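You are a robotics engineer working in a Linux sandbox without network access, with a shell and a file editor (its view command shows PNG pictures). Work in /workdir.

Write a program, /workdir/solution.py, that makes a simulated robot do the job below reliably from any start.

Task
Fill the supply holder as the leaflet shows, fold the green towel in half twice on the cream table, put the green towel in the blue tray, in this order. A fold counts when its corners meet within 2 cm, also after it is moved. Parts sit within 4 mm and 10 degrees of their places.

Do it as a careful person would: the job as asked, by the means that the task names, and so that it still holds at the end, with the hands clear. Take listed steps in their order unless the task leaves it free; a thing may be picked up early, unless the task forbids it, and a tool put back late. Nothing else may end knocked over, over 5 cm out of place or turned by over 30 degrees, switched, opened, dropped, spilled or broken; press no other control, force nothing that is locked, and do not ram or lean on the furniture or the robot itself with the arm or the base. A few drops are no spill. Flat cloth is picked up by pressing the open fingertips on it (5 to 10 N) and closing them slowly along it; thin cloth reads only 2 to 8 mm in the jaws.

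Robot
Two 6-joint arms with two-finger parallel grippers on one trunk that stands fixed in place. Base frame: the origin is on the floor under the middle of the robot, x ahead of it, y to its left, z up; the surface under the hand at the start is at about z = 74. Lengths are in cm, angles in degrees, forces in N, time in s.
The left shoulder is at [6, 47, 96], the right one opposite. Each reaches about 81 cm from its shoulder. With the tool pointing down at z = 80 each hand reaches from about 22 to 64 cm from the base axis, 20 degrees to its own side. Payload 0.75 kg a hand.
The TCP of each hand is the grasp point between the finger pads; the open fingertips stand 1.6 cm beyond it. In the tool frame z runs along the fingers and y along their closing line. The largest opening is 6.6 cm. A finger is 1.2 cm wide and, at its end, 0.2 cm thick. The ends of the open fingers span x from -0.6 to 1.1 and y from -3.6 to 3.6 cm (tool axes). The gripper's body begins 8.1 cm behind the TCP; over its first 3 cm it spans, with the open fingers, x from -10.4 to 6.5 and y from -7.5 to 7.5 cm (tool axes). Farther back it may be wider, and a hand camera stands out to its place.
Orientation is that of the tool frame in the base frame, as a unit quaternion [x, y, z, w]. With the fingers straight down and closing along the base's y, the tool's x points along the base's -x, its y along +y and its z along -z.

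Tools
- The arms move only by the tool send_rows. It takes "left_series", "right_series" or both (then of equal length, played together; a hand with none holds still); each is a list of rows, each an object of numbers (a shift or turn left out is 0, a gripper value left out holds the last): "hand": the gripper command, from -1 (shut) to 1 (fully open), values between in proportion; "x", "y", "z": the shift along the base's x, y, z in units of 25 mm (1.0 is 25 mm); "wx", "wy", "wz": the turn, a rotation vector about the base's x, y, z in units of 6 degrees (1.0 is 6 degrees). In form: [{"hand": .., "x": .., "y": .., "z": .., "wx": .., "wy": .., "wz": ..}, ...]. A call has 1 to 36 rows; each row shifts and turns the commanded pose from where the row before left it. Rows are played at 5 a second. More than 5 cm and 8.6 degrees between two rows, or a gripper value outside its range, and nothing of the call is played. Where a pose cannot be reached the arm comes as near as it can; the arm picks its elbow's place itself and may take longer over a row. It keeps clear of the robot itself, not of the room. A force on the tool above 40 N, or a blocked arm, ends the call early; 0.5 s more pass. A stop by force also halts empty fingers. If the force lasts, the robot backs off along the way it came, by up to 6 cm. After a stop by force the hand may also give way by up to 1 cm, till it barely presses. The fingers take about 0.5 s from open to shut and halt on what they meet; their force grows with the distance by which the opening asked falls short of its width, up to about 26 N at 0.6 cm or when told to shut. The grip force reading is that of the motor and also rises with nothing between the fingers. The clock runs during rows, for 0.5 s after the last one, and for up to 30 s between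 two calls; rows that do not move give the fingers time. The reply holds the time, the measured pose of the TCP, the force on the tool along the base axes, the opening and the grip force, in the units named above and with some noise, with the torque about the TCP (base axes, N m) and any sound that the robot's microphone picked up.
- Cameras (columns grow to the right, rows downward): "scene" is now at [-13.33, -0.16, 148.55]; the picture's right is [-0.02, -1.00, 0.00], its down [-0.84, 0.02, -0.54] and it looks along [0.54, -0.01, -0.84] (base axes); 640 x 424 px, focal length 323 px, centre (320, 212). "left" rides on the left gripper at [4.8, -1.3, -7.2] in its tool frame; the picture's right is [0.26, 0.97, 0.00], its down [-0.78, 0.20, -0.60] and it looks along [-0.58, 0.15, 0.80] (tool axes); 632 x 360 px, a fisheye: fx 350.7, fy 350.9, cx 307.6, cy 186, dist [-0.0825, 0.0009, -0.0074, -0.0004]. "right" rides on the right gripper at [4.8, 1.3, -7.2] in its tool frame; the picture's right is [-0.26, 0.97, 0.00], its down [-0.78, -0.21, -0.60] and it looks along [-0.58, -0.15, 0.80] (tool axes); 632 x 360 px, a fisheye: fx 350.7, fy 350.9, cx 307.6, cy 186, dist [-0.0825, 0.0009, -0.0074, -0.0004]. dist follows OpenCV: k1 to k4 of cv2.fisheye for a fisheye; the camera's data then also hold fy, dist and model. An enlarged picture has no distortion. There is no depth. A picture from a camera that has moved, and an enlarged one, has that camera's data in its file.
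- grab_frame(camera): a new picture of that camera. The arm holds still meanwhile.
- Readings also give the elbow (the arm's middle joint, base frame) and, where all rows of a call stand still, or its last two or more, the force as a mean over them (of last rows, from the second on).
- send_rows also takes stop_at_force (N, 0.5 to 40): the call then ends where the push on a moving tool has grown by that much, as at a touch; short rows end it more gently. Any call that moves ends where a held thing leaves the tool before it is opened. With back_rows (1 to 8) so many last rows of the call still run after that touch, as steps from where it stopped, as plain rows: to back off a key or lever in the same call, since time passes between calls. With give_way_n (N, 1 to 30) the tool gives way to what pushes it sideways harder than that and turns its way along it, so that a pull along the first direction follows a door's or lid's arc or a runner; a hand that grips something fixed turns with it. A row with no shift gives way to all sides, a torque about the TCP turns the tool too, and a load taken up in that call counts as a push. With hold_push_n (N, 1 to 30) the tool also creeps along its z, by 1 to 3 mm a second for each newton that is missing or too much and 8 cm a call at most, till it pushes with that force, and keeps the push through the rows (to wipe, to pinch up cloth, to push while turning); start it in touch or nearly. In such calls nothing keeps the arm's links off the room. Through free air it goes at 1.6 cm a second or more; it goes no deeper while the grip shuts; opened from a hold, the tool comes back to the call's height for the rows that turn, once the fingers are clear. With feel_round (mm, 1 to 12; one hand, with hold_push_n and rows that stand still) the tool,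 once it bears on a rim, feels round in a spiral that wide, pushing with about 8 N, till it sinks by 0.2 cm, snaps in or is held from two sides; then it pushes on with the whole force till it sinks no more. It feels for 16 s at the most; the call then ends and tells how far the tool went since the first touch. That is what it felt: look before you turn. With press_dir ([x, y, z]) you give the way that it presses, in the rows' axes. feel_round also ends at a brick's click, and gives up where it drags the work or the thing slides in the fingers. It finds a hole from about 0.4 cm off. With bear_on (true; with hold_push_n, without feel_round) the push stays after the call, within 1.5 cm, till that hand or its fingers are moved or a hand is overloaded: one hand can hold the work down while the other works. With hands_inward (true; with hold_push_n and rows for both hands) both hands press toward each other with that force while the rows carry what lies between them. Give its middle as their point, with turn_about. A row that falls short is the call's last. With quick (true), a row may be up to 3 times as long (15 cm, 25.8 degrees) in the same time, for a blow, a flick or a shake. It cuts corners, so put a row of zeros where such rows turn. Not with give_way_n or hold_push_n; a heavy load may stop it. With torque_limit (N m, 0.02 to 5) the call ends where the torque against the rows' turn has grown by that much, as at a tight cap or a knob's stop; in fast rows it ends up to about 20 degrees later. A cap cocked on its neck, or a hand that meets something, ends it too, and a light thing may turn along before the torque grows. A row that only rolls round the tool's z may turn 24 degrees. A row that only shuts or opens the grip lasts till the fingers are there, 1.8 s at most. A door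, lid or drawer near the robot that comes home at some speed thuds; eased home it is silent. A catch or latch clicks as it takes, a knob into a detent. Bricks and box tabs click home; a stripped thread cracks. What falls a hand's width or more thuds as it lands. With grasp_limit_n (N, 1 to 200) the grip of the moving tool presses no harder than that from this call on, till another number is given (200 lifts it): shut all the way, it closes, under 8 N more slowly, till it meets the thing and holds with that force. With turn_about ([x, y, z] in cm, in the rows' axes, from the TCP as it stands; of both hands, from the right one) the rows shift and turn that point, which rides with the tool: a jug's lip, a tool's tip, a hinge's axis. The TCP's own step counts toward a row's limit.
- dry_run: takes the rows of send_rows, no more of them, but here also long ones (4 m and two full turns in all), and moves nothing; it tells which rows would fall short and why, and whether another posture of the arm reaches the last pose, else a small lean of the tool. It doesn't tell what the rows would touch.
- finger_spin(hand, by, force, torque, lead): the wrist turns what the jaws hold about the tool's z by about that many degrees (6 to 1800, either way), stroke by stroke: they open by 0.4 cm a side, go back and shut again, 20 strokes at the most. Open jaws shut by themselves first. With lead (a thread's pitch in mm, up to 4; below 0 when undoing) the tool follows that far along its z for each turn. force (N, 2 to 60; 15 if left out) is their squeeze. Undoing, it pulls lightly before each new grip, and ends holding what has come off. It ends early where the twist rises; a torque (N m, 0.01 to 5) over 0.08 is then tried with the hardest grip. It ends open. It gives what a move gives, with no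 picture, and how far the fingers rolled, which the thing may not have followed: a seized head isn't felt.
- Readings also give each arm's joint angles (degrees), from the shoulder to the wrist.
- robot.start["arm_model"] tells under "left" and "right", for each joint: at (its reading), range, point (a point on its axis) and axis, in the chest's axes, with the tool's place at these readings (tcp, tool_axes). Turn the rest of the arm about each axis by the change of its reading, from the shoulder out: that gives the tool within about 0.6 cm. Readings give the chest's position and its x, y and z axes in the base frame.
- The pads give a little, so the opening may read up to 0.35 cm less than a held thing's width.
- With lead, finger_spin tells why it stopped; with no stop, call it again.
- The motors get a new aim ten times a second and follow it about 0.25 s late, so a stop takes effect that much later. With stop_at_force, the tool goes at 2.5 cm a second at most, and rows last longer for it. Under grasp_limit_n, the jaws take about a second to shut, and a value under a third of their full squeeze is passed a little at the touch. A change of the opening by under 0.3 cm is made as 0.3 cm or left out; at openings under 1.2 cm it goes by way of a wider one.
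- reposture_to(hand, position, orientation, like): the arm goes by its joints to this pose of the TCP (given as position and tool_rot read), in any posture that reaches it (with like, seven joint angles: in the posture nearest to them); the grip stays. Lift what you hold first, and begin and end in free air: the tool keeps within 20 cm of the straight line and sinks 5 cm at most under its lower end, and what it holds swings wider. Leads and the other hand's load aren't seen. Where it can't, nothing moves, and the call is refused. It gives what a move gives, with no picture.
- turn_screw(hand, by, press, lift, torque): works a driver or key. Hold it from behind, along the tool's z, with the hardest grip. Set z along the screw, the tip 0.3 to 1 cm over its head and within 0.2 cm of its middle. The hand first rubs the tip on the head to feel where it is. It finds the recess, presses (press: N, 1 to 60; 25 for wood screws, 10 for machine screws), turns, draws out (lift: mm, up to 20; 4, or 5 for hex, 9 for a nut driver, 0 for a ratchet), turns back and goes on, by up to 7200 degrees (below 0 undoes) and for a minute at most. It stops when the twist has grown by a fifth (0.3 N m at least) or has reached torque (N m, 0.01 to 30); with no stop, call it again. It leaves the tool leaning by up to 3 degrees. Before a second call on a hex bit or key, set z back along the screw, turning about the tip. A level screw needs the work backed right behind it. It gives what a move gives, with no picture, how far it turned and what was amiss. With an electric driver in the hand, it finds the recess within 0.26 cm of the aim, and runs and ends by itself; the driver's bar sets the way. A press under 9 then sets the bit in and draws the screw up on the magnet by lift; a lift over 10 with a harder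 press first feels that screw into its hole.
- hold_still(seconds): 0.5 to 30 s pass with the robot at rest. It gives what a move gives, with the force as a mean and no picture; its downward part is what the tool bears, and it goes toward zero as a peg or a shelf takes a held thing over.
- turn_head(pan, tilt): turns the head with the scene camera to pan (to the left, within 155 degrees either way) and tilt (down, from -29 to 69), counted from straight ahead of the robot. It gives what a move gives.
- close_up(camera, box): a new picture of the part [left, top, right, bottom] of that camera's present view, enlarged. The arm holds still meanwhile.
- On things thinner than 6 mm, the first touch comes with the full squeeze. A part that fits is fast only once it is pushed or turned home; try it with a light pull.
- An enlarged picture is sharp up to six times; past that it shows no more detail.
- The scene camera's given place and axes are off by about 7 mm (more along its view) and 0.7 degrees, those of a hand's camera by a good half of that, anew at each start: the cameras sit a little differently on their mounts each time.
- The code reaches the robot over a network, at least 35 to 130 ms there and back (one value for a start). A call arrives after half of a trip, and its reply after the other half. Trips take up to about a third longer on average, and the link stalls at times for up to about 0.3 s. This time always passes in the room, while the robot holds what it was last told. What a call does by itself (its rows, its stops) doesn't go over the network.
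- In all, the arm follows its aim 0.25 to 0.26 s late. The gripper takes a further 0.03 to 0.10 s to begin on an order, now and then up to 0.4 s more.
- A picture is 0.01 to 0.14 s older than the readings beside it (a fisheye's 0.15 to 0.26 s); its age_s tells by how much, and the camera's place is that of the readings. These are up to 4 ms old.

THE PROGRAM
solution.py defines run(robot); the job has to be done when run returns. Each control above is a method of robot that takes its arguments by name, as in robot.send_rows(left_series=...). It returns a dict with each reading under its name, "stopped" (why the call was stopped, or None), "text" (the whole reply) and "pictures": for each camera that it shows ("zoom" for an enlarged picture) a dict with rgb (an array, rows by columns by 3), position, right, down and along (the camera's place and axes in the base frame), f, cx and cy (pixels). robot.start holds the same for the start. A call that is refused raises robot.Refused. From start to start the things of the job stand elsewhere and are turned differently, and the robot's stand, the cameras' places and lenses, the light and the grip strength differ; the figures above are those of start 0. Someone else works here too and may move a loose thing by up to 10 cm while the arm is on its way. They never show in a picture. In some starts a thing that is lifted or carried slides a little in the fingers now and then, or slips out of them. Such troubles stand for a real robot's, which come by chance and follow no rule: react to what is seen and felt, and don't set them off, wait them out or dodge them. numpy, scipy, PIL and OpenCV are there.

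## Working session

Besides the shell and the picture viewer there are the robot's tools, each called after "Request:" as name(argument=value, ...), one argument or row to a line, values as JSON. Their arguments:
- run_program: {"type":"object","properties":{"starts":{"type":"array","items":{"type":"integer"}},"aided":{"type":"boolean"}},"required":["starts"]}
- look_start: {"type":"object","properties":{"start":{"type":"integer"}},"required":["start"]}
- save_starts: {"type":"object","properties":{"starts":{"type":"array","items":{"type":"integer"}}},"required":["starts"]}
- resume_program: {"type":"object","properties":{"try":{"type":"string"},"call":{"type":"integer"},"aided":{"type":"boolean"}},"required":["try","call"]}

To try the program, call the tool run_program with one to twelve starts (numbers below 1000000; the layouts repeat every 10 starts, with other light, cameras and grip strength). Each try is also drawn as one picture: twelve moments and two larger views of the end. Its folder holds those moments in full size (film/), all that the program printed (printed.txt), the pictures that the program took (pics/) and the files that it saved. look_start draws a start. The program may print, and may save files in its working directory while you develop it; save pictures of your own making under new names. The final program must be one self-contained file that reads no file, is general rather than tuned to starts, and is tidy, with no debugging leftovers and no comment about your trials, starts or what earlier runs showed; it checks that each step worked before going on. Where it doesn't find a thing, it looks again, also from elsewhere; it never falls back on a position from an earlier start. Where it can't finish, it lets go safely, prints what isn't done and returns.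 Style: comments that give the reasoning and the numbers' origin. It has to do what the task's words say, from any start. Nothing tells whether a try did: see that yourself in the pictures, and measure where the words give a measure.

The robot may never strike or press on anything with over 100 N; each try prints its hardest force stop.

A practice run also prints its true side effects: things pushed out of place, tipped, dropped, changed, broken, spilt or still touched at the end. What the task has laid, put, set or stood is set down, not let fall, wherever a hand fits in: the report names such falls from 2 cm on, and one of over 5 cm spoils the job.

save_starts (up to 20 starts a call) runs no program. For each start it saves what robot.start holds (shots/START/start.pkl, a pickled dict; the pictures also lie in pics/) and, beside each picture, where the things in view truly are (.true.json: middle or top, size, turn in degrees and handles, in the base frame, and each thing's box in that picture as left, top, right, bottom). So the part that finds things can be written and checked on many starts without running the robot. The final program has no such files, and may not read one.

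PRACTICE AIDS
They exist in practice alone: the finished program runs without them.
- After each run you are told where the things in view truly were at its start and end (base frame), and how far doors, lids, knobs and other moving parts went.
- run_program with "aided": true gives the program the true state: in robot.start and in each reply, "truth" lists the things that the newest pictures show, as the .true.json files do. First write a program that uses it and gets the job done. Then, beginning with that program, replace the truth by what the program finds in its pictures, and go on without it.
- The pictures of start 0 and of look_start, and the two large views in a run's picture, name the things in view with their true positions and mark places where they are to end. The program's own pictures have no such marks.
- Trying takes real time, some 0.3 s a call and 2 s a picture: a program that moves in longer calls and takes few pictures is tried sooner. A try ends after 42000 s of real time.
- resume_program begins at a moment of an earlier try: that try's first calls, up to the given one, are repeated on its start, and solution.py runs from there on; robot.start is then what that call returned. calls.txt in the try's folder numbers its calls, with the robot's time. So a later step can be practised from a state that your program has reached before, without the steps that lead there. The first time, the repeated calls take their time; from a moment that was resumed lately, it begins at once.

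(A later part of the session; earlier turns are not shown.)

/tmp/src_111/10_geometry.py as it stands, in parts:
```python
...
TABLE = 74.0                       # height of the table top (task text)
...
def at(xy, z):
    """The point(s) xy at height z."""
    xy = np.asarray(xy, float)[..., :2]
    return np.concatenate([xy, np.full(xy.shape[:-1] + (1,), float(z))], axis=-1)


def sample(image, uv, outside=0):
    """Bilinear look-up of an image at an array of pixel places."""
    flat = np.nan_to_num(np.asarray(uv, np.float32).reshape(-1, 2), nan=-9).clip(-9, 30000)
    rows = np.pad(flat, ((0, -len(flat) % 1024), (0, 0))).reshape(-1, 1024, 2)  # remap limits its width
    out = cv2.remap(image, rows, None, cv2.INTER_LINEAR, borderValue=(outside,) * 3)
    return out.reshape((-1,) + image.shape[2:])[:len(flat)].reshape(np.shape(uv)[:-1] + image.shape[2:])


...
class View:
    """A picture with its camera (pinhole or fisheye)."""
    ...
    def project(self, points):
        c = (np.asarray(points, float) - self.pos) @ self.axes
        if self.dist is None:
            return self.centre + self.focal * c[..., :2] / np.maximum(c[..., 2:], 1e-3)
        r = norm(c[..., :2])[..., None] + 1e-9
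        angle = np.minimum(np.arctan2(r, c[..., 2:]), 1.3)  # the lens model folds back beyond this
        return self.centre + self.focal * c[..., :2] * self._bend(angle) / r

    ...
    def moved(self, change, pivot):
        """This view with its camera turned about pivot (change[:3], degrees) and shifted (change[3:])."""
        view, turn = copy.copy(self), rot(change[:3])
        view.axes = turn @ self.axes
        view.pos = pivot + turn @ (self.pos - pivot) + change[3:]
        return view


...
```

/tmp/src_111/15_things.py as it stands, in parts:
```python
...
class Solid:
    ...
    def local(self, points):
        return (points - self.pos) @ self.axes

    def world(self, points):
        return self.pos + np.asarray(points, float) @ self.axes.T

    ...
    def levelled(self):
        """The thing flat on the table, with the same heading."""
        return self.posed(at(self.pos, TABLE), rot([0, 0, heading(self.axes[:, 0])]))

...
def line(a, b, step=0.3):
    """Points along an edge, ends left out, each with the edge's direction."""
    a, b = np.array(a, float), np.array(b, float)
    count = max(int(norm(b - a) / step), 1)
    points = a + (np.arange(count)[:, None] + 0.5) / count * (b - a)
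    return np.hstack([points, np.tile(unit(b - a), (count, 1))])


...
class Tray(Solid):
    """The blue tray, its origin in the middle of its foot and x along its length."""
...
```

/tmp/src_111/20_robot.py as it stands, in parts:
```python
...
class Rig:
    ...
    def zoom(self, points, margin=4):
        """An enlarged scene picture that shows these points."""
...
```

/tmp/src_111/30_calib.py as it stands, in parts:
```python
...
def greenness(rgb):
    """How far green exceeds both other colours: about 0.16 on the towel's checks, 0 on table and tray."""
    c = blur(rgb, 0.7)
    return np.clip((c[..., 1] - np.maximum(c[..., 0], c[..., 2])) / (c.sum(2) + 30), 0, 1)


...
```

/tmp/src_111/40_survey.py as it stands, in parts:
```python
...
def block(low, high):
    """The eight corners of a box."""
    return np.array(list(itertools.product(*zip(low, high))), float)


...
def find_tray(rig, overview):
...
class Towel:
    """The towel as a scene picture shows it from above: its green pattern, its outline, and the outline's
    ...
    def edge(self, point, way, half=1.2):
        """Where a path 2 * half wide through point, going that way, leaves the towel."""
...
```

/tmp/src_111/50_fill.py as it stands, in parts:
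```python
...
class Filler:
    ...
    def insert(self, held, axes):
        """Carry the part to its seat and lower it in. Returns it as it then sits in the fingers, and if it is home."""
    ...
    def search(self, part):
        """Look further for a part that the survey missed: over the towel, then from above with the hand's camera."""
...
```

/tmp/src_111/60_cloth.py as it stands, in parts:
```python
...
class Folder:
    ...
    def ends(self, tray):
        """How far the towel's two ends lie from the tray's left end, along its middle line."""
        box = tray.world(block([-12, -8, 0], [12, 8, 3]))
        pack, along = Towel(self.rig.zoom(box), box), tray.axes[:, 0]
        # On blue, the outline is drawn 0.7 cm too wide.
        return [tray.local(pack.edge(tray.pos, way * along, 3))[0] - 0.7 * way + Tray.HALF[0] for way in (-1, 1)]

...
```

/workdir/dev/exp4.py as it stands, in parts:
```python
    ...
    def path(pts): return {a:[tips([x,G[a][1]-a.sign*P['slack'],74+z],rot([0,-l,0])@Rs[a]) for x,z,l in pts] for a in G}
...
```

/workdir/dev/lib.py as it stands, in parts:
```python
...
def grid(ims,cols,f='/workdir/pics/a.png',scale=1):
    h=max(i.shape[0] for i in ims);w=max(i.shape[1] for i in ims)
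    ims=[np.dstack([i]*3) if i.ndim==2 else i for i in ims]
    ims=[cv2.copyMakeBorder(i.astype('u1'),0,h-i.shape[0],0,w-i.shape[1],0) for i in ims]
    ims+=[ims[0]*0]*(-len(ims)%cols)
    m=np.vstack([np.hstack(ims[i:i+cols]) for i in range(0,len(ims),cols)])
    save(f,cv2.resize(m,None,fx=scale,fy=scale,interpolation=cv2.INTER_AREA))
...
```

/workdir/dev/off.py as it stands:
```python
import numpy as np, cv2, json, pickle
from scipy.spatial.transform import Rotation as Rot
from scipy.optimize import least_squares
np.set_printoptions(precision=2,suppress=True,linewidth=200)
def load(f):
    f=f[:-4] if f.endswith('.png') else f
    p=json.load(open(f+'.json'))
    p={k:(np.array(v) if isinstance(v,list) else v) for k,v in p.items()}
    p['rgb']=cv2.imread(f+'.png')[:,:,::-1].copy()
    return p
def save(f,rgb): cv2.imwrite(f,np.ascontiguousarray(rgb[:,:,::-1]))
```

```bash
cd /workdir; cat dev/lib.py | head -30; cat > dev/t15.py <<'EOF'
import sys,re,glob,json,pickle
sys.path.insert(0,'/workdir/dev')
src=''.join(open(f).read() for f in sorted(glob.glob('/workdir/src/*.py')))
import numpy as np,cv2
def log(*a): pass
exec(src)
from PIL import Image
def load(p):
    j=json.load(open(p[:-4]+'.json')); j=j.get('camera',j); j['rgb']=np.array(Image.open(p).convert('RGB')); return j
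def C(l):
    m=re.search(r'(\[[^\[\]]*\])\+(\[\[.*\]\]) max (\S+) top (\S+)',l); return (np.array(eval(m.group(2))),m.group(3),np.array(eval(m.group(1)))) if m else None
out=[]
for n in sys.argv[1:]:
  for d in sorted(glob.glob(f'/workdir/runs/{n}_*')):
    L=open(d+'/log.txt').read().split('\n')
    i=next((i for i,l in enumerate(L) if 'ENDS' in l),None)
    if i is None: continue
    sn=[l for l in L[:i] if 'SNAP' in l and C(l)][-1]; k=int(sn.split()[3]); c=C(sn)
    gap,end,tg=[float(x) for x in L[i].split('ENDS')[1].split()]
    ref=cv2.imread(d+'/k%03d.jpg'%k)[:,:,::-1].astype(float)
    P=sorted(glob.glob(d+'/pics/*zoom.png'))
    best=None
    for q,p in list(enumerate(P))[::-1]:
        im=Image.open(p)
        if im.size==ref.shape[1::-1] and np.abs(np.array(im.convert('RGB'))-ref).mean()<3: best=q;break
    if best is None: print(d,'nomatch'); continue
    q=best+(4 if n=='112' else 3)
    out.append(dict(run=n,start=d[-3:],pic=load(P[q]),tray=load(P[best+2]),over=load(P[best+1]),gap=gap,end=end,tg=tg,c=c,file=P[q]))
    print(P[q],flush=True)
pickle.dump(out,open('/tmp/ends.pkl','wb'))
EOF
python3 dev/t15.py 109 112 113 2>&1 | tail -40; sed -n 175,264p src/40_survey.py | grep -n "def find_tray" -A22
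```

```text
import sys,glob,pickle,json,time
sys.path.insert(0,'/workdir/dev')
from off import load,save
for _f in sorted(glob.glob('/workdir/src/[1-8]*.py')): exec(compile(open(_f).read(),_f,'exec'))
np.set_printoptions(precision=2,suppress=True,linewidth=200)
def mkview(d):
    v=View.__new__(View); v.__dict__.update(d); v.maps={}; return v
def grid(ims,cols,f='/workdir/pics/a.png',scale=1):
    h=max(i.shape[0] for i in ims);w=max(i.shape[1] for i in ims)
    ims=[np.dstack([i]*3) if i.ndim==2 else i for i in ims]
    ims=[cv2.copyMakeBorder(i.astype('u1'),0,h-i.shape[0],0,w-i.shape[1],0) for i in ims]
    ims+=[ims[0]*0]*(-len(ims)%cols)
    m=np.vstack([np.hstack(ims[i:i+cols]) for i in range(0,len(ims),cols)])
    save(f,cv2.resize(m,None,fx=scale,fy=scale,interpolation=cv2.INTER_AREA))
def dots(im,uv,col=(0,255,255),r=0.7):
    for a in np.asarray(uv).reshape(-1,2):
        if np.all(np.abs(a)<5000): cv2.circle(im,(int(a[0]*16),int(a[1]*16)),int(r*16),col,-1,cv2.LINE_AA,4)
    return im
CC=dict(cream=(120,110,60),white=(255,255,255),wood=(200,90,200),green=(0,255,0),blue=(0,80,255),red=(255,0,0),yellow=(255,255,0),orange=(255,140,0))
def classes(v): return sum(colour_map(v,k)[...,None]*np.array(c) for k,c in CC.items()).clip(0,255)
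/workdir/runs/109_start615/pics/221_zoom.png
/workdir/runs/109_start616/pics/222_zoom.png
/workdir/runs/109_start618/pics/223_zoom.png
/workdir/runs/109_start619/pics/226_zoom.png
/workdir/runs/109_start620/pics/225_zoom.png
/workdir/runs/109_start621/pics/219_zoom.png
/workdir/runs/109_start622/pics/224_zoom.png
/workdir/runs/109_start623/pics/220_zoom.png
/workdir/runs/109_start624/pics/222_zoom.png
/workdir/runs/109_start627/pics/226_zoom.png
/workdir/runs/109_start628/pics/220_zoom.png
/workdir/runs/109_start637/pics/221_zoom.png
/workdir/runs/112_start700/pics/285_zoom.png
/workdir/runs/112_start701/pics/283_zoom.png
/workdir/runs/112_start702/pics/289_zoom.png
/workdir/runs/112_start703/pics/286_zoom.png
/workdir/runs/112_start704/pics/282_zoom.png
/workdir/runs/112_start705/pics/285_zoom.png
/workdir/runs/112_start706/pics/280_zoom.png
/workdir/runs/112_start707/pics/283_zoom.png
/workdir/runs/112_start708/pics/283_zoom.png
/workdir/runs/112_start709/pics/287_zoom.png
/workdir/runs/112_start712/pics/286_zoom.png
/workdir/runs/112_start717/pics/286_zoom.png
/workdir/runs/113_start720/pics/242_zoom.png
/workdir/runs/113_start721/pics/240_zoom.png
/workdir/runs/113_start722/pics/238_zoom.png
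/workdir/runs/113_start723/pics/238_zoom.png
/workdir/runs/113_start724/pics/237_zoom.png
/workdir/runs/113_start725/pics/238_zoom.png
/workdir/runs/113_start726/pics/223_zoom.png
/workdir/runs/113_start727/pics/235_zoom.png
/workdir/runs/113_start728/pics/236_zoom.png
/workdir/runs/113_start729/pics/237_zoom.png
/workdir/runs/113_start737/pics/285_zoom.png
```

```bash
cd /workdir; grep -n "def find_tray" -A22 src/*.py | cut -d- -f3- | cut -c1-130; grep -n "def greenness" -A8 src/*.py | cut -d- -f3-; cat > dev/t16.py <<'EOF'
import sys; sys.path.insert(0,'/workdir/dev')
from lib import *
def log(*a): pass
D=pickle.load(open('/tmp/ends.pkl','rb'))
class R:
    def __init__(s,pics): s.p=list(pics)
    def zoom(s,*a,**k): return View(s.p.pop(0))
ims=[]
for d in D:
    tray=find_tray(R([d['tray']]),View(d['over']))
    d['tp']=(tray.pos,tray.axes)
    v=View(d['pic'])
    xs=np.arange(-13,13,0.08); ys=np.arange(10,-10,-0.08)
    g=tray.world(at(np.dstack(np.meshgrid(xs,ys)).reshape(-1,2),1.3)).reshape(len(ys),len(xs),3)
    im=sample(v.rgb,v.project(g)).copy()
    c=d['c'][0]; g2=d['tg']-c[1][1]
    cv2.line(im,(int(g2/0.08),215),(int(g2/0.08),250),(255,0,0),1)
    cv2.putText(im,d['start'],(5,15),0,.5,(255,255,0),1); ims.append(im)
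pickle.dump(D,open('/tmp/ends.pkl','wb'))
grid(ims,5,'/tmp/m.png')
EOF
python3 dev/t16.py
```

```text
src/40_survey.py:67:def find_tray(rig, overview):
    for middle, _ in rectangles(overview, "blue", TABLE + 2, 2 * Tray.HALF + 1)[:2]:
        view = rig.zoom(middle + block([-19, -17, 0], [19, 17, 4]))
        for middle, axes in rectangles(view, "blue", TABLE + 2, 2 * Tray.HALF + 1)[:1]:
            axes = rot([0, 0, (heading(axes[:, 0]) + 135) % 180 - 135])   # its x ahead or to the right
            tray, share = fit_in_scene(view, Tray(middle, axes))
            if share > 0.4:
                return tray
    return None


def find_table_edge(rig, overview):
    """x of the table's near edge in front of the robot, or of as much of it as the robot's stand lets be seen."""
    plan = Plan([15, -22], [60, 22], 0.25, TABLE)
    top = cv2.morphologyEx((plan.draw(overview, colour_map(overview, "cream")) > 0.5).astype(np.uint8),
                           cv2.MORPH_OPEN, disc(1))
    return plan.low[0] + plan.cell * np.percentile(top.argmax(1)[top.any(1)], 30) if top.any() else None


def read_panel(view, contour):
    """If the patch is the leaflet's drawing of the filled holder from above: which part is at which seat,
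    and the leaflet."""
    hull = cv2.convexHull(contour)
src/30_calib.py:4:def greenness(rgb):
    """How far green exceeds both other colours: about 0.16 on the towel's checks, 0 on table and tray."""
    c = blur(rgb, 0.7)
    return np.clip((c[..., 1] - np.maximum(c[..., 0], c[..., 2])) / (c.sum(2) + 30), 0, 1)


def finger_mask(arm, view, margin=9):
    """The pixels of a hand picture that the fingers or the lens's dark corners may hide."""
    mask = np.zeros(view.rgb.shape[:2], np.uint8)
```

View /tmp/m.png

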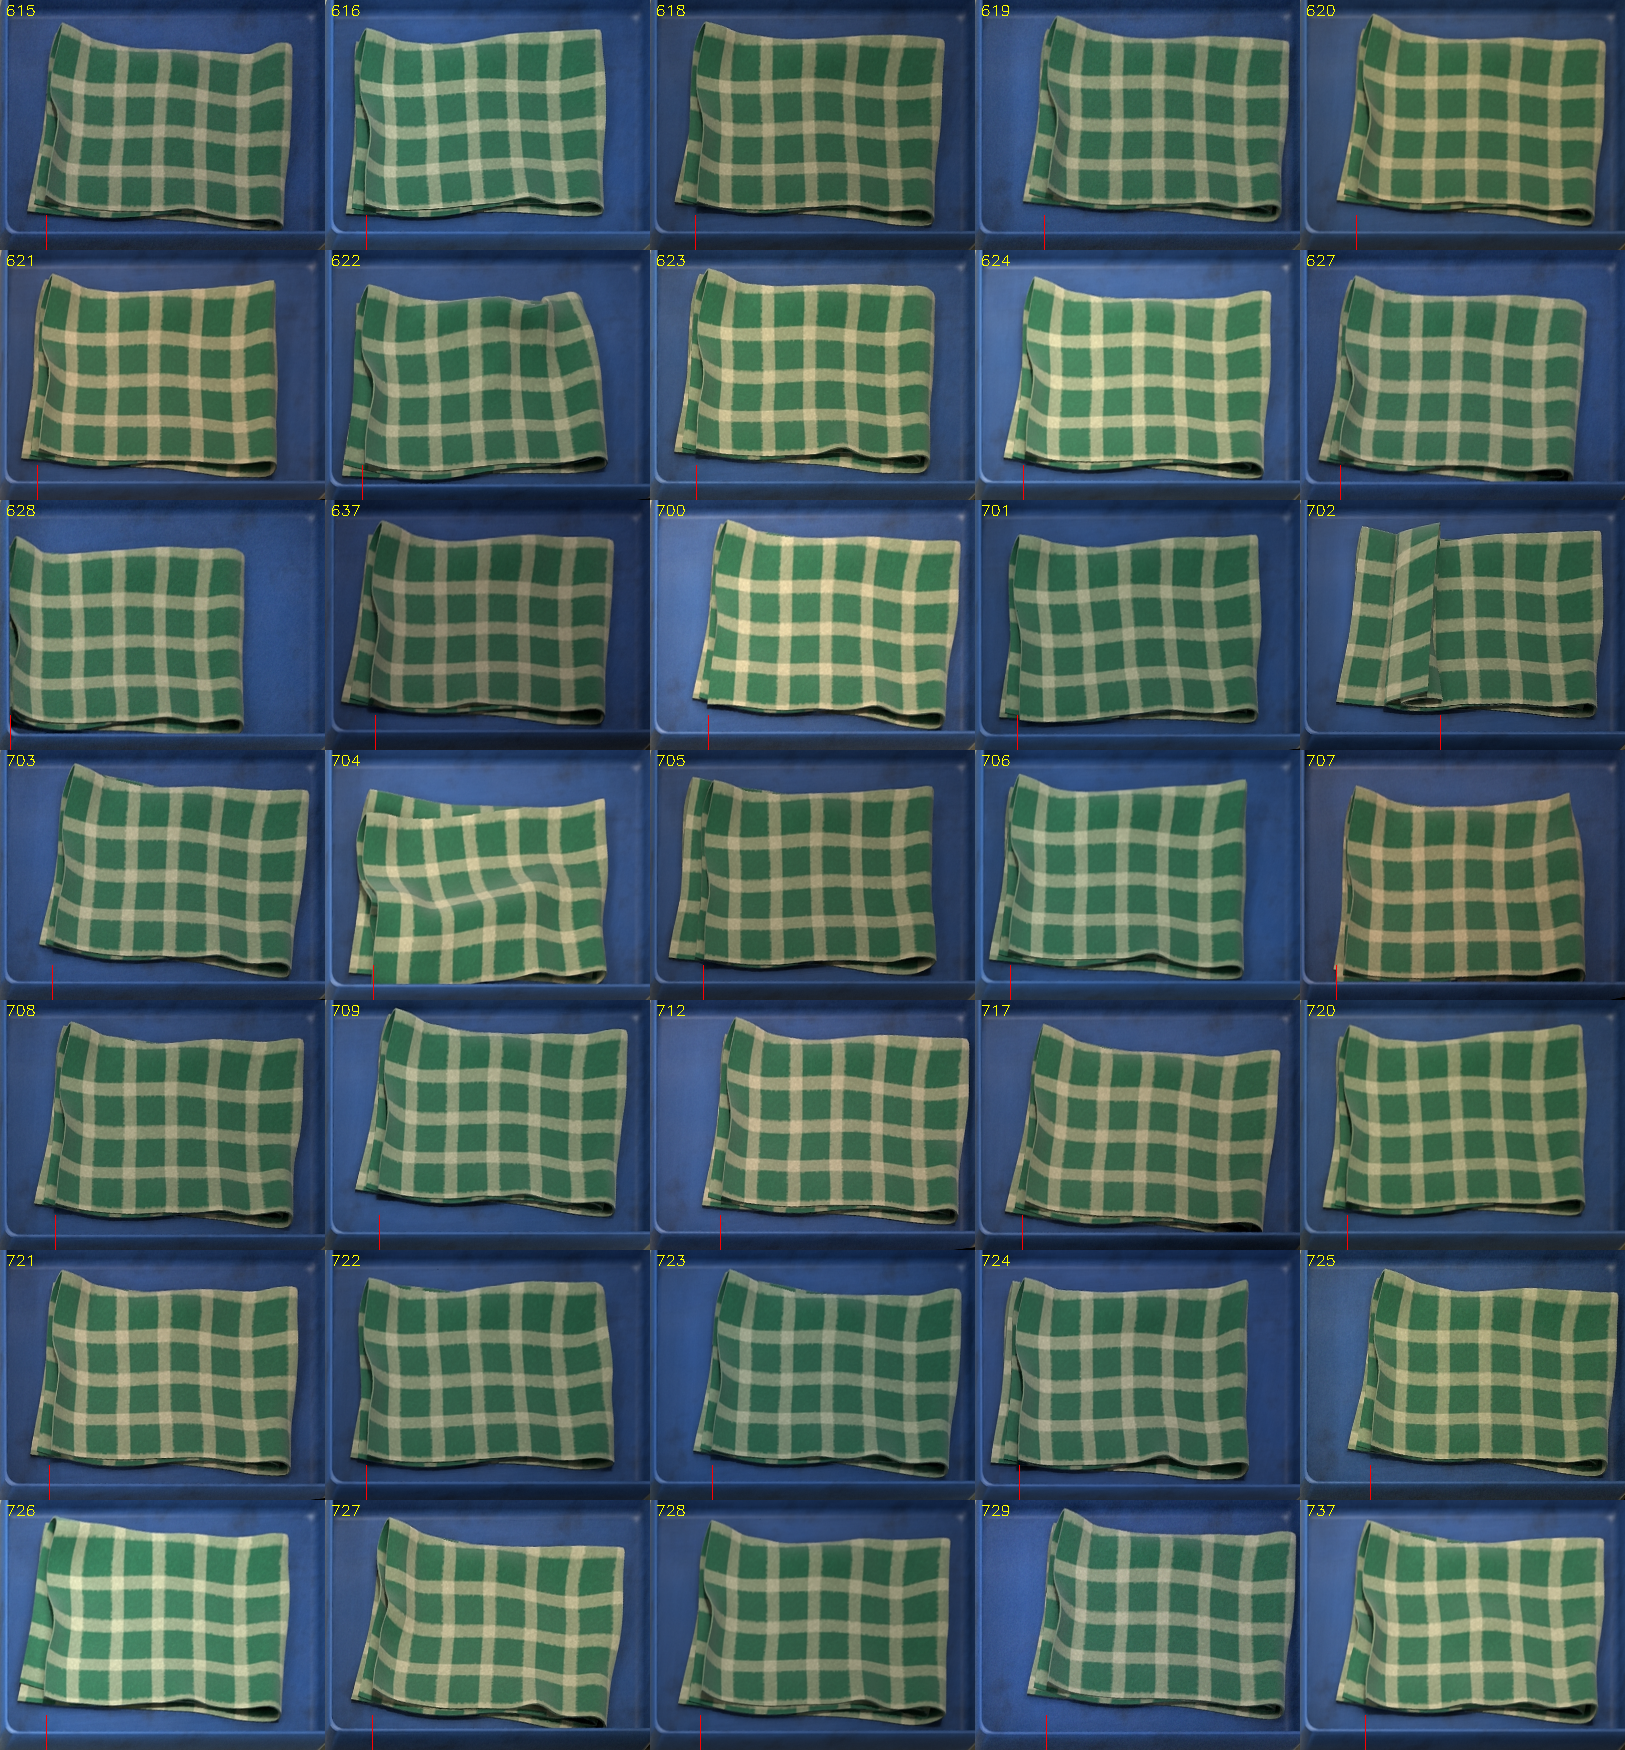

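```bash
cd /workdir; cat > dev/t17.py <<'EOF'
import sys; sys.path.insert(0,'/workdir/dev')
from lib import *
def log(*a): pass
D=pickle.load(open('/tmp/ends.pkl','rb'))
PER=10/3
for (y0,y1),(a,n) in [((-6,-2),(2,3)),((-6,-2),(2,2)),((-5,0),(2,3)),((-6,-3),(1.5,2)),((-6,-2),(8,3))]:
  E=[]
  for d in D:
    tray=Tray(*d['tp']).levelled(); v=View(d['pic']); 
    if 'g' not in d:
        box = tray.world(block([-12, -8, 0], [12, 8, 3])); pack=Towel(v,box); along=tray.axes[:,0]
        d['g'],d['e']=[tray.local(pack.edge(tray.pos, way * along, 3))[0] - 0.7 * way + Tray.HALF[0] for way in (-1, 1)]
        d['raw']=Tray(*d['tp'])
    tray=d['raw']
    x=d['gap']+a+np.arange(0,n*PER,PER/20); ys=np.linspace(y0,y1,9)
    g=tray.world(at(np.dstack(np.meshgrid(x-13,ys)).reshape(-1,2),1.3)).reshape(len(ys),len(x),3)
    prof=sample(greenness(v.rgb),v.project(g)).mean(0)
    z=(prof*np.exp(2j*np.pi*x/PER)).sum()/prof.sum()
    ph=np.angle(z)/2/np.pi*PER   # a check's middle
    g2=d['tg']-d['c'][0][1][1]
    e=(ph-g2+PER/2-0.8)%PER-PER/2+0.8
    E.append((e,abs(z),g2-d['gap']))
    if a==2 and n==3 and y0==-6: print(d['start'],f"gap {d['gap']:.1f} end {d['end']:.1f} C2gap {g2:.1f} off {e:.2f} amp {abs(z):.2f} prior {g2-d['gap']:.1f}")
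  E=np.array(E); ok=[d['start'] not in('702','704') for d in D]
  print((y0,y1,a,n),E[ok].mean(0),E[ok].std(0),E[ok].min(0),E[ok].max(0),'702',E[14],'704',E[16])
EOF
python3 dev/t17.py
```

```text
615 gap 3.5 end 23.4 C2gap 3.7 off 0.49 amp 0.25 prior 0.2
616 gap 2.7 end 22.5 C2gap 3.3 off 0.35 amp 0.17 prior 0.6
618 gap 3.0 end 23.2 C2gap 3.6 off 0.82 amp 0.30 prior 0.6
619 gap 4.9 end 25.0 C2gap 5.6 off 0.59 amp 0.24 prior 0.7
620 gap 4.2 end 24.2 C2gap 4.5 off 0.74 amp 0.36 prior 0.3
621 gap 2.9 end 22.4 C2gap 3.0 off 0.83 amp 0.37 prior 0.1
622 gap 2.3 end 22.4 C2gap 3.0 off 0.71 amp 0.25 prior 0.7
623 gap 3.1 end 23.0 C2gap 3.7 off 0.70 amp 0.33 prior 0.6
624 gap 3.7 end 23.5 C2gap 3.9 off 0.77 amp 0.29 prior 0.2
627 gap 3.1 end 22.8 C2gap 3.2 off 0.69 amp 0.27 prior 0.1
628 gap 1.1 end 19.7 C2gap 0.8 off 0.42 amp 0.24 prior -0.3
637 gap 2.7 end 23.2 C2gap 4.0 off 0.10 amp 0.31 prior 1.3
700 gap 4.6 end 24.5 C2gap 4.7 off 0.95 amp 0.36 prior 0.1
701 gap 2.8 end 22.8 C2gap 3.4 off 0.78 amp 0.19 prior 0.6
702 gap 4.3 end 24.2 C2gap 11.2 off 1.02 amp 0.21 prior 6.9
703 gap 4.3 end 24.3 C2gap 4.2 off 0.94 amp 0.26 prior -0.1
704 gap 2.8 end 22.6 C2gap 3.9 off 0.87 amp 0.30 prior 1.1
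705 gap 2.9 end 23.2 C2gap 4.3 off 0.79 amp 0.31 prior 1.4
706 gap 2.5 end 22.1 C2gap 2.8 off 0.52 amp 0.18 prior 0.3
707 gap 3.8 end 22.9 C2gap 2.9 off 1.53 amp 0.37 prior -0.9
708 gap 4.1 end 24.2 C2gap 4.4 off 0.89 amp 0.24 prior 0.3
709 gap 3.8 end 24.1 C2gap 4.4 off 0.58 amp 0.23 prior 0.6
712 gap 5.2 end 25.3 C2gap 5.6 off 0.86 amp 0.35 prior 0.4
717 gap 3.9 end 23.8 C2gap 3.8 off 1.00 amp 0.32 prior -0.1
720 gap 3.3 end 23.1 C2gap 3.8 off 0.54 amp 0.30 prior 0.5
721 gap 3.5 end 23.6 C2gap 4.0 off 0.80 amp 0.32 prior 0.5
722 gap 3.1 end 23.0 C2gap 3.3 off 0.65 amp 0.22 prior 0.2
723 gap 4.6 end 24.8 C2gap 5.0 off 0.72 amp 0.14 prior 0.4
724 gap 2.6 end 22.0 C2gap 3.6 off 0.33 amp 0.22 prior 1.0
725 gap 5.1 end 25.3 C2gap 5.6 off 0.75 amp 0.30 prior 0.5
726 gap 2.2 end 23.2 C2gap 3.7 off 0.50 amp 0.22 prior 1.5
727 gap 3.3 end 23.7 C2gap 3.8 off 0.67 amp 0.29 prior 0.5
728 gap 3.7 end 23.7 C2gap 4.0 off 0.60 amp 0.25 prior 0.3
729 gap 5.3 end 25.6 C2gap 5.7 off 0.68 amp 0.18 prior 0.4
737 gap 4.1 end 24.3 C2gap 5.2 off 0.45 amp 0.29 prior 1.1
(-6, -2, 2, 3) [0.69 0.27 0.43] [0.25 0.06 0.47] [ 0.1   0.14 -0.95] [1.53 0.37 1.52] 702 [1.02 0.21 6.92] 704 [0.87 0.3  1.09]
(-6, -2, 2, 2) [0.66 0.27 0.43] [0.25 0.06 0.47] [ 0.05  0.14 -0.95] [1.53 0.37 1.52] 702 [1.1  0.18 6.92] 704 [0.88 0.3  1.09]
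(-5, 0, 2, 3) [0.72 0.27 0.43] [0.25 0.06 0.47] [ 0.16  0.14 -0.95] [1.51 0.39 1.52] 702 [1.04 0.19 6.92] 704 [0.64 0.21 1.09]
(-6, -3, 1.5, 2) [0.62 0.28 0.43] [0.25 0.06 0.47] [ 0.02  0.14 -0.95] [1.52 0.39 1.52] 702 [1.05 0.18 6.92] 704 [0.9  0.31 1.09]
(-6, -2, 8, 3) [0.79 0.27 0.43] [0.25 0.06 0.47] [ 0.23  0.13 -0.95] [1.61 0.39 1.52] 702 [0.97 0.29 6.92] 704 [0.72 0.26 1.09]
```

```bash
cd /workdir; cat > dev/t18.py <<'EOF'
import sys,re; sys.path.insert(0,'/workdir/dev')
from lib import *
from PIL import Image
def log(*a): pass
def ld(p):
    j=json.load(open(p[:-4]+'.json')); j=j.get('camera',j); j['rgb']=np.array(Image.open(p).convert('RGB')); return j
class R:
    def __init__(s,pics): s.p=list(pics)
    def zoom(s,*a,**k): return View(s.p.pop(0))
PER=10/3
def top(v,tray,gap):
    x=gap+2+np.arange(0,3*PER,PER/20); ys=np.linspace(-6,-2,9)
    g=tray.world(at(np.dstack(np.meshgrid(x-13,ys)).reshape(-1,2),1.3)).reshape(len(ys),len(x),3)
    prof=sample(greenness(v.rgb),v.project(g)).mean(0)
    z=(prof*np.exp(2j*np.pi*(x-gap-1.4)/PER)).sum()/prof.sum()
    return gap+0.7+np.angle(z)/2/np.pi*PER
def meas(over,tr,pic):
    tray=find_tray(R([tr]),View(over)); v=View(pic)
    box = tray.world(block([-12, -8, 0], [12, 8, 3])); pack=Towel(v,box); along=tray.axes[:,0]
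    dz=tray.pos[2]-TABLE
    v2=v.moved(np.r_[0,0,0,0,0,-dz],np.zeros(3)); tray=Tray(tray.pos-[0,0,dz],tray.axes).levelled(); pack=Towel(v2,box)
    g,e=[tray.local(pack.edge(tray.pos, way * along, 3))[0] - 0.7 * way + Tray.HALF[0] for way in (-1, 1)]
    return g,e,top(v2,tray,g),v2,tray
ims=[]
for n in sys.argv[1:]:
  for d in sorted(glob.glob(f'/workdir/runs/{n}_*')):
    P=sorted(glob.glob(d+'/pics/*zoom.png'))
    try:
        g,e,t,v,tray=meas(*map(ld,P[-16:-13]))
        g2,e2,t2,v,tray=meas(ld(P[-13]),ld(P[-12]),ld(P[-10]))
    except Exception as x: print(d,x); continue
    print(d[-3:],f'gap {g:.1f} end {e:.1f} top {t:.1f} | top-gap {t-g:.1f} end-top {e-t:.1f} | planned after {t-g+0.3:.1f} | moved {e-e2:.1f} of {g-0.3:.1f} real after {t-(e-e2):.1f}',flush=True)
    xs=np.arange(-14,13,0.085); ys=np.arange(10,-10,-0.085)
    G=tray.world(at(np.dstack(np.meshgrid(xs,ys)).reshape(-1,2),1.3)).reshape(len(ys),len(xs),3)
    im=sample(v.rgb,v.project(G)).copy(); cv2.putText(im,d[-3:],(5,15),0,.5,(255,255,0),1); ims.append(im)
grid(ims,5,'/tmp/m.png')
EOF
python3 dev/t18.py 110 111
```

```text
640 gap 4.6 end 24.7 top 5.3 | top-gap 0.7 end-top 19.4 | planned after 1.0 | moved 4.3 of 4.3 real after 1.0
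641 gap 3.0 end 22.9 top 3.5 | top-gap 0.5 end-top 19.4 | planned after 0.8 | moved 2.5 of 2.7 real after 1.0
642 gap 2.8 end 22.2 top 2.9 | top-gap 0.1 end-top 19.3 | planned after 0.4 | moved 2.3 of 2.5 real after 0.6
643 gap 3.7 end 23.9 top 4.7 | top-gap 0.9 end-top 19.3 | planned after 1.2 | moved 3.6 of 3.4 real after 1.1
644 gap 2.4 end 22.4 top 3.4 | top-gap 1.0 end-top 18.9 | planned after 1.3 | moved 2.1 of 2.1 real after 1.4
645 gap 3.7 end 23.7 top 3.9 | top-gap 0.2 end-top 19.7 | planned after 0.5 | moved 3.2 of 3.4 real after 0.7
646 gap 3.4 end 23.7 top 4.5 | top-gap 1.1 end-top 19.2 | planned after 1.4 | moved 3.0 of 3.1 real after 1.4
647 gap 3.6 end 23.9 top 4.4 | top-gap 0.8 end-top 19.5 | planned after 1.1 | moved 3.3 of 3.3 real after 1.1
648 gap 2.9 end 22.7 top 3.1 | top-gap 0.1 end-top 19.6 | planned after 0.4 | moved 2.5 of 2.6 real after 0.6
649 gap 3.5 end 23.6 top 3.7 | top-gap 0.2 end-top 19.8 | planned after 0.5 | moved 3.0 of 3.2 real after 0.7
650 gap 4.2 end 23.8 top 4.4 | top-gap 0.2 end-top 19.4 | planned after 0.5 | moved 3.8 of 3.9 real after 0.6
651 gap 4.3 end 24.3 top 4.8 | top-gap 0.4 end-top 19.5 | planned after 0.7 | moved 3.8 of 4.0 real after 0.9
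652 gap 2.9 end 22.6 top 3.0 | top-gap 0.2 end-top 19.6 | planned after 0.5 | moved 2.9 of 2.6 real after 0.1
653 gap 4.1 end 24.1 top 4.5 | top-gap 0.4 end-top 19.6 | planned after 0.7 | moved 3.9 of 3.8 real after 0.6
654 gap 2.6 end 22.6 top 3.2 | top-gap 0.5 end-top 19.4 | planned after 0.8 | moved 2.1 of 2.3 real after 1.0
655 gap 4.1 end 23.9 top 4.2 | top-gap 0.1 end-top 19.7 | planned after 0.4 | moved 3.6 of 3.8 real after 0.6
656 gap 4.8 end 24.7 top 5.2 | top-gap 0.4 end-top 19.5 | planned after 0.7 | moved 4.6 of 4.5 real after 0.6
657 gap 4.9 end 24.8 top 4.9 | top-gap -0.0 end-top 19.9 | planned after 0.3 | moved 4.9 of 4.6 real after -0.0
658 gap 4.6 end 24.6 top 4.9 | top-gap 0.3 end-top 19.7 | planned after 0.6 | moved 4.4 of 4.3 real after 0.5
659 gap 4.5 end 24.1 top 4.4 | top-gap -0.0 end-top 19.7 | planned after 0.3 | moved 4.0 of 4.2 real after 0.4
662 gap 4.0 end 24.3 top 4.8 | top-gap 0.8 end-top 19.5 | planned after 1.1 | moved 3.8 of 3.7 real after 1.0
667 gap 2.9 end 23.4 top 3.7 | top-gap 0.9 end-top 19.6 | planned after 1.2 | moved 2.5 of 2.6 real after 1.2
```

```bash
cd /workdir
cut -c1-330 runs/113_start732/log.txt | head -60; grep -h "SEEN flat" runs/11[23]_*/log.txt runs/109_*/log.txt | cut -c1-130
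```

```text
[0] VAR {'mode': 'guard', 'gin': 3.0, 'gz': 3.2}
[18] mount left 1 None
[21] mount left 2 [-0.13 -0.35  0.39]
[24]   new towel 0.0
[25] sight left 0.99 [-0.7   2.67  2.93 -0.61  0.06  0.36]
[31] SEEN flat [28.45 40.32] [ 34.2  18.6  40.  -21.3  67.3 -18.2  61.3  21.4] [34.6, 18.9, 74.1]+[[6.2, -39.6, 0.0], [33.7, -36.4, 0.0], [27.5, 3.2, 0.0]] max 49.6 top 74.2
[36] mount right 1 None
[39] mount right 2 [0.2  0.44 0.13]
[41]   new towel 0.0
[43] sight right 0.98 [-0.21 -3.26  0.71 -1.    0.44  0.06]
[47]   new towel 0.0
[48] sight right 0.98 [ 0.06 -0.12 -0.05 -0.06 -0.1  -0.11]
[52]   new towel 0.0
[53] sight right 0.98 [ 0.07 -0.14  0.09 -0.18 -0.25  0.04]
[59]   new towel 0.0
[59] sight left 0.98 [-0.7  -0.4  -0.06  0.21  0.22 -0.23]
[62]   new towel 0.0
[63] sight right 0.97 [ 0.06 -0.95  0.1   0.14 -0.41 -0.16]
[88]   level [(array([48.75, 16.73, 74.18]), array([ -0.51,  -0.82, -81.33]), [-7.3, 4.5, 16.8], [0.13, 0.03, 0.04]), (array([ 53.78, -16.59,  74.12]), array([-0.29, -0.79, 98.37]), [-3.8, -3.7, 16.1], [-0.27, 0.39, 0.06])]
[114]   closing stopped in row 10 (left hand): the held thing left the tool; [0.34, 0.38]
[114]   lost 0.0  the tool; the commanded pose is now the measured one
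[127]   shut [(array([49.84, 16.15, 74.23]), 0.23, array([ -0.28,  -3.69, -81.26])), (array([ 54.74, -15.68,  74.09]), 0.0, array([-1.44, -4.2 , 98.47]))]
[127] SETBACK the towel is not in the fingers
[141]   SHORT [('left', array([49.4 , 16.71, 85.91]), array([50.12, 16.21, 88.  ])), ('right', array([ 54.45, -16.01,  85.37]), array([ 54.98, -15.69,  88.  ]))] None t: 63.8
left_position: [49.8, 16.61, 85.79]
left_tool_rot: [0.672, 0.74, 0.021, 0.014]
left_force: [-0.2, -0.5, -2.1]
left_ft_torque: [-0.02, -0.05, 0.05]
left_grip_width: 1.71
left_gripper_force: 0.0
[146] SEEN flat [27.89 39.27] [ 36.9  18.6  43.  -20.6  69.9 -16.8  61.3  21.8] [37.2, 18.9, 74.1]+[[6.6, -38.9, 0.0], [33.7, -35.0, 0.0], [24.4, 4.0, 0.0]] max 48.6 top 75.7
[152]   new towel 0.0
[152] sight right 0.96 [ 0.02  0.03  0.22 -0.06  0.12 -0.01]
[156]   new towel 0.0
[156] sight right 0.96 [-0.18  0.06 -0.08  0.    0.09 -0.06]
[160]   new towel 0.0
[160] sight right 0.97 [-0.22  0.28 -0.12 -0.03  0.11  0.06]
[163]   SHORT [('left', array([45.54, 23.04, 92.49]), array([49.39, 17.51, 89.6 , 49.39, 17.51, 82.6 ])), ('right', array([ 53.54, -15.55,  87.14]), array([ 55.88, -16.06,  89.6 ,  55.88, -16.06,  82.6 ]))] None t: 84.0
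left_position: [45.97, 23.04, 92.35]
left_tool_rot: [0.562, 0.827, 0.02, -0.003]
left_force: [-5.3, 3.6, -0.1]
left_ft_torque: [0.0, -0.06, 0.04]
left_grip_width: 4.52
left_gripper_force: 0.1

[167]   new towel 0.0
[167] sight left 0.87 [-0.14  0.11 -0.02  0.11  0.04 -0.07]
[169]   new towel 0.0
[170] sight right 0.97 [-0.22 -0.49  0.04  0.28  0.07  0.01]
[180]   level [(array([49.57, 17.18, 74.18]), array([ -0.6 ,  -0.77, -79.38]), [-7.1, 5.0, 17.6], [0.14, 0.36, 0.04]), (array([ 56.1 , -16.11,  74.15]), array([ -0.77,  -1.57, 101.22]), [4.3, 1.6, 9.5], [-0.2, 0.36, -0.02])]
[196]   shut [(array([49.75, 16.73, 74.19]), 0.27, array([ -0.47,  -1.51, -79.61])), (array([ 56.18, -15.82,  74.09]), 0.0, array([ -1.15,  -3.01, 101.62]))]
[196] SETBACK the towel is not in the fingers
[214]   SHORT [('left', array([49.13, 17.37, 83.82]), array([49.93, 16.82, 88.  ])), ('right', array([ 56.12, -15.96,  84.16]), array([ 56.32, -15.82,  88.  ]))] None t: 101.6
left_position: [49.45, 17.25, 83.73]
left_tool_rot: [0.661, 0.75, 0.018, -0.004]
left_force: [-0.4, 0.8, -2.5]
left_ft_torque: [-0.05, -0.01, -0.06]
left_grip_width: 1.75
left_gripper_force: 
[219] SEEN flat [27.47 39.18] [ 38.4  18.9  44.  -20.5  70.9 -16.4  60.6  22.2] [38.7, 19.2, 74.1]+[[6.1, -39.1, 0.0], [33.2, -34.9, 0.0], [22.7, 3.7, 0.0]] max 48.2 top 76.2
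[24] SEEN flat [28.87 40.35] [ 27.   20.5  30.4 -19.4  58.4 -17.9  54.4  22. ] [26.1, 21.8, 74.1]+[[3.4, -40.0, 0.0], [31.1, -38.7
[28] SEEN flat [28.94 40.46] [ 36.4  19.9  38.9 -20.3  66.9 -19.6  63.9  20.5] [35.0, 20.6, 74.1]+[[2.2, -40.0, 0.0], [29.9, -39.6
[31] SEEN flat [28.77 40.42] [ 34.8  18.6  41.2 -21.2  68.9 -17.6  62.   21.9] [34.6, 18.9, 74.1]+[[6.2, -39.7, 0.0], [33.7, -36.4
[27] SEEN flat [28.68 40.38] [ 30.1  18.6  33.5 -21.5  61.2 -20.   57.5  19.9] [30.3, 18.4, 74.1]+[[3.2, -40.0, 0.0], [30.9, -38.9
[30] SEEN flat [28.93 40.37] [ 32.7  18.7  35.9 -21.4  63.9 -20.1  60.2  19.9] [31.8, 18.6, 74.1]+[[3.0, -40.0, 0.0], [30.7, -38.9
[30] SEEN flat [28.71 40.32] [ 37.1  19.   37.8 -21.2  65.6 -21.7  64.5  18.4] [35.8, 20.4, 74.1]+[[1.2, -40.1, 0.0], [28.9, -40.3
[31] SEEN flat [28.51 40.33] [ 28.1  23.   26.9 -17.2  54.4 -19.   55.2  21.1] [30.1, 22.7, 74.1]+[[-0.8, -40.1, 0.0], [26.9, -41.
[28] SEEN flat [28.82 40.38] [ 37.8  19.2  40.4 -20.9  68.3 -20.1  65.3  19.9] [37.3, 18.7, 74.1]+[[2.7, -40.0, 0.0], [30.3, -39.2
[30] SEEN flat [29.   40.47] [ 32.7  19.7  40.4 -19.7  68.2 -15.4  60.   24. ] [30.9, 18.9, 74.1]+[[7.5, -39.5, 0.0], [34.9, -35.4
[30] SEEN flat [28.7  40.39] [ 27.4  18.7  32.9 -21.2  60.6 -18.3  54.6  21.4] [27.9, 18.3, 74.1]+[[5.5, -39.7, 0.0], [33.0, -37.0
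[29] SEEN flat [28.73 40.38] [ 35.3  19.3  41.3 -20.5  68.9 -17.3  62.6  22.3] [34.6, 18.9, 74.1]+[[6.2, -39.7, 0.0], [33.7, -36.4
[30] SEEN flat [29.   40.44] [ 37.8  18.6  41.  -21.4  69.  -20.3  65.4  19.8] [37.3, 18.7, 74.1]+[[2.7, -40.0, 0.0], [30.3, -39.2
[31] SEEN flat [28.69 40.36] [ 25.8  20.4  28.6 -19.8  56.4 -18.7  53.1  21.3] [26.1, 21.8, 74.1]+[[3.4, -40.0, 0.0], [31.1, -38.7
[33] SEEN flat [28.45 40.41] [ 34.5  20.6  36.5 -19.8  64.  -19.2  61.6  20.8] [35.0, 20.6, 74.1]+[[2.2, -40.0, 0.0], [29.9, -39.6
[30] SEEN flat [28.64 40.36] [ 33.7  18.3  40.3 -21.4  67.8 -17.7  60.8  21.8] [34.6, 18.9, 74.1]+[[6.2, -39.7, 0.0], [33.7, -36.4
[35] SEEN flat [28.78 40.38] [ 31.   17.3  33.7 -22.9  61.6 -22.   58.5  18.1] [30.3, 18.3, 74.1]+[[3.2, -40.0, 0.0], [30.9, -38.8
[36] SEEN flat [28.76 40.42] [ 31.9  18.5  34.6 -21.7  62.5 -20.8  59.4  19.3] [31.8, 18.6, 74.1]+[[3.0, -40.0, 0.0], [30.7, -38.9
[30] SEEN flat [28.75 40.35] [ 36.3  20.7  37.8 -19.5  65.5 -19.4  63.8  20.6] [35.8, 20.4, 74.1]+[[1.2, -40.1, 0.0], [28.9, -40.3
[33] SEEN flat [28.79 40.35] [ 30.   22.4  28.8 -17.8  56.6 -19.6  57.8  20. ] [30.1, 22.7, 74.1]+[[-0.8, -40.1, 0.0], [26.9, -41.
[30] SEEN flat [28.76 40.39] [ 39.5  18.1  42.4 -22.   70.3 -20.9  66.8  19.1] [37.3, 18.7, 74.1]+[[2.7, -40.0, 0.0], [30.3, -39.2
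[35] SEEN flat [28.59 40.35] [ 30.1  18.1  37.4 -21.6  64.7 -17.4  57.2  21.9] [30.9, 18.9, 74.1]+[[7.5, -39.5, 0.0], [34.9, -35.4
[31] SEEN flat [28.8  40.47] [ 27.1  19.3  33.  -20.6  60.8 -17.4  54.4  22.2] [27.9, 18.3, 74.1]+[[5.5, -39.7, 0.0], [33.0, -37.0
[31] SEEN flat [28.45 40.32] [ 34.2  18.6  40.  -21.3  67.3 -18.2  61.3  21.4] [34.6, 18.9, 74.1]+[[6.2, -39.6, 0.0], [33.7, -36.4
[146] SEEN flat [27.89 39.27] [ 36.9  18.6  43.  -20.6  69.9 -16.8  61.3  21.8] [37.2, 18.9, 74.1]+[[6.6, -38.9, 0.0], [33.7, -35.
[219] SEEN flat [27.47 39.18] [ 38.4  18.9  44.  -20.5  70.9 -16.4  60.6  22.2] [38.7, 19.2, 74.1]+[[6.1, -39.1, 0.0], [33.2, -34.
[32] SEEN flat [28.84 40.41] [ 38.6  18.7  41.4 -21.4  69.3 -20.5  66.1  19.6] [37.3, 18.7, 74.1]+[[2.7, -40.0, 0.0], [30.3, -39.2
[39] SEEN flat [28.75 40.37] [ 35.9  19.   36.5 -21.2  64.4 -21.7  63.4  18.4] [35.8, 20.4, 74.1]+[[1.2, -40.1, 0.0], [28.9, -40.3
[34] SEEN flat [28.51 40.36] [ 28.9  24.   27.8 -16.4  55.3 -18.1  56.   22.1] [30.1, 22.7, 74.1]+[[-0.8, -40.1, 0.0], [26.9, -41.
[37] SEEN flat [28.55 40.33] [ 30.8  19.1  38.2 -20.5  65.5 -16.3  57.8  23.1] [30.9, 18.8, 74.1]+[[7.4, -39.4, 0.0], [34.8, -35.3
[37] SEEN flat [28.91 40.42] [ 28.   18.3  33.4 -21.5  61.3 -18.7  55.4  21. ] [27.9, 18.3, 74.1]+[[5.5, -39.7, 0.0], [33.0, -37.0
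[40] SEEN flat [28.63 40.41] [ 25.3  22.4  29.  -17.8  56.6 -16.1  52.6  23.8] [26.1, 21.8, 74.1]+[[3.4, -40.0, 0.0], [31.1, -38.7
[40] SEEN flat [28.7  40.35] [ 34.6  19.2  36.8 -20.9  64.6 -20.3  62.   19.7] [35.0, 20.6, 74.1]+[[2.2, -40.0, 0.0], [29.9, -39.6
[39] SEEN flat [28.76 40.37] [ 34.1  18.2  40.5 -21.5  68.1 -18.   61.4  21.5] [34.6, 18.9, 74.1]+[[6.2, -39.7, 0.0], [33.7, -36.4
[38] SEEN flat [28.57 40.36] [ 30.5  18.6  33.9 -21.6  61.5 -20.   57.6  19.9] [30.3, 18.3, 74.1]+[[3.2, -40.0, 0.0], [30.9, -38.8
[41] SEEN flat [28.4  40.33] [ 30.3  18.6  33.3 -21.6  60.8 -20.3  57.4  19.6] [31.8, 18.6, 74.1]+[[3.0, -40.0, 0.0], [30.7, -38.9
[39] SEEN flat [28.9  40.46] [ 38.3  19.9  41.1 -20.2  69.1 -19.2  65.8  20.8] [37.3, 18.7, 74.1]+[[2.7, -40.0, 0.0], [30.3, -39.2
[38] SEEN flat [28.62 40.34] [ 30.2  19.6  38.2 -19.9  65.5 -15.2  57.2  24. ] [30.9, 18.8, 74.1]+[[7.4, -39.4, 0.0], [34.8, -35.3
[39] SEEN flat [28.66 40.41] [ 36.4  19.2  39.6 -21.   67.2 -19.7  63.7  20.3] [37.3, 18.7, 74.1]+[[2.7, -40.0, 0.0], [30.3, -39.2
```

```bash
cd /workdir; cat > dev/t19.py <<'EOF'
import glob,re,sys,numpy as np
num=r'-?\d+\.?\d*(?:e-?\d+)?'
R=[]
for n in sys.argv[1:]:
  for d in sorted(glob.glob(f'runs/{n}_*')):
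    try: L=open(d+'/log.txt').read().split('\n')
    except: continue
    lv=[l for l in L if '  level [' in l and l.count('array')==4]; sh=[l for l in L if '  shut [' in l and l.count('array')==4]; P=[l for l in L if 'PINCH' in l]
    if not lv or not sh: continue
    a=np.array(re.findall(num,lv[0].split('level')[1]),float).reshape(2,-1); b=np.array(re.findall(num,sh[0].split('shut')[1]),float).reshape(2,-1)
    p=np.array(re.findall(num,P[0].split('PINCH')[1]),float) if P else np.full(4,np.nan)
    for k in (0,1): R.append((int(d[-3:]),k,a[k,0],b[k,0]-a[k,0],a[k,4],b[k,5],b[k,3],a[k,6],a[k,8],a[k,10],p[2*k],p[2*k+1]))
R=np.array(R); np.set_printoptions(precision=2,suppress=True,linewidth=200)
print('start k x dx tilt0 tilt1 width Fx Fz Ty near far',len(R))
print(np.nanmean(R,0)); print(np.nanstd(R,0))
for r in R[np.argsort(-np.nan_to_num(R[:,10]+R[:,11],nan=9))][:14]: print(r)
print()
for r in R[np.argsort(np.nan_to_num(R[:,10]+R[:,11],nan=9))][:6]: print(r)
ok=~np.isnan(R[:,10]); print(np.corrcoef(np.c_[R[ok,2:10],R[ok,10]+R[ok,11]].T)[-1])
EOF
python3 dev/t19.py 104 105 106 107 108 109 112 113
```

```text
start k x dx tilt0 tilt1 width Fx Fz Ty near far 184
[582.17   0.5   48.16   0.34  -0.57  -1.43   0.26  -5.41  16.13   0.11   3.06  -1.62]
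[98.44  0.5   4.4   0.24  0.33  0.71  0.06  1.6   0.84  0.13  0.39  0.31]
[488.     1.    53.84   0.98  -0.62  -3.37   0.21  -5.2   14.9    0.08   4.4   -0.5 ]
[622.     1.    54.4    0.95  -0.62  -3.23   0.22  -9.2   17.1    0.28   4.    -0.8 ]
[484.     1.    49.58   0.96  -0.47  -2.96   0.23  -5.3   15.5   -0.07   4.1   -0.9 ]
[728.     1.    51.18   0.89  -0.03  -2.92   0.22  -6.9   16.8    0.26   4.    -0.9 ]
[494.     1.    49.09   0.75  -0.42  -2.76   0.22  -2.8   15.7    0.16   4.1   -1.  ]
[615.     1.    50.96   0.83  -0.09  -2.77   0.21  -6.7   15.4    0.15   3.9   -0.9 ]
[604.     1.    47.61   0.67  -0.59  -1.63   0.21  -5.3   16.3    0.36   3.7   -0.9 ]
[483.     1.    46.86   0.93  -0.62  -2.54   0.21  -6.3   17.2    0.09   3.8   -1.1 ]
[622.     0.    48.81   0.93  -1.18  -3.56   0.22  -7.4   16.8    0.14   3.8   -1.1 ]
[464.     1.    47.37   0.86   0.25  -2.49   0.22  -5.6   14.9   -0.1    3.7   -1.3 ]
[617.     0.    54.55   0.25  -1.15  -2.03   0.23  -7.3   15.8    0.05   3.5   -1.1 ]
[476.     0.    44.27   0.83  -0.67  -3.08   0.24  -5.8   14.9    0.08   3.7   -1.4 ]
[613.     1.    47.96   0.68  -0.56  -1.83   0.22  -5.1   15.7   -0.01   3.5   -1.2 ]
[468.     1.    53.19   0.23  -0.22  -1.02   0.26  -7.5   16.    -0.04   3.4   -1.1 ]

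[720.     0.    39.78   0.02  -0.17  -0.7    0.29  -1.6   15.6    0.23   2.4   -2.3 ]
[703.     0.    44.2    0.09  -0.62  -1.25   0.24  -3.2   15.5    0.11   2.4   -2.3 ]
[470.     0.    39.13   0.08  -0.35  -0.99   0.27  -3.2   14.6   -0.04   2.4   -2.2 ]
[616.     0.    42.46   0.19  -0.31  -0.82   0.26  -2.7   16.1    0.16   2.4   -2.2 ]
[619.     0.    42.2    0.03  -0.51  -1.11   0.25  -4.7   16.5    0.22   2.4   -2.2 ]
[499.     0.    41.22   0.28  -0.28  -0.91   0.2   -5.    17.5    0.09   2.5   -2.3 ]
[ 0.43  0.45 -0.1  -0.45 -0.1  -0.46 -0.04  0.05  1.  ]
```

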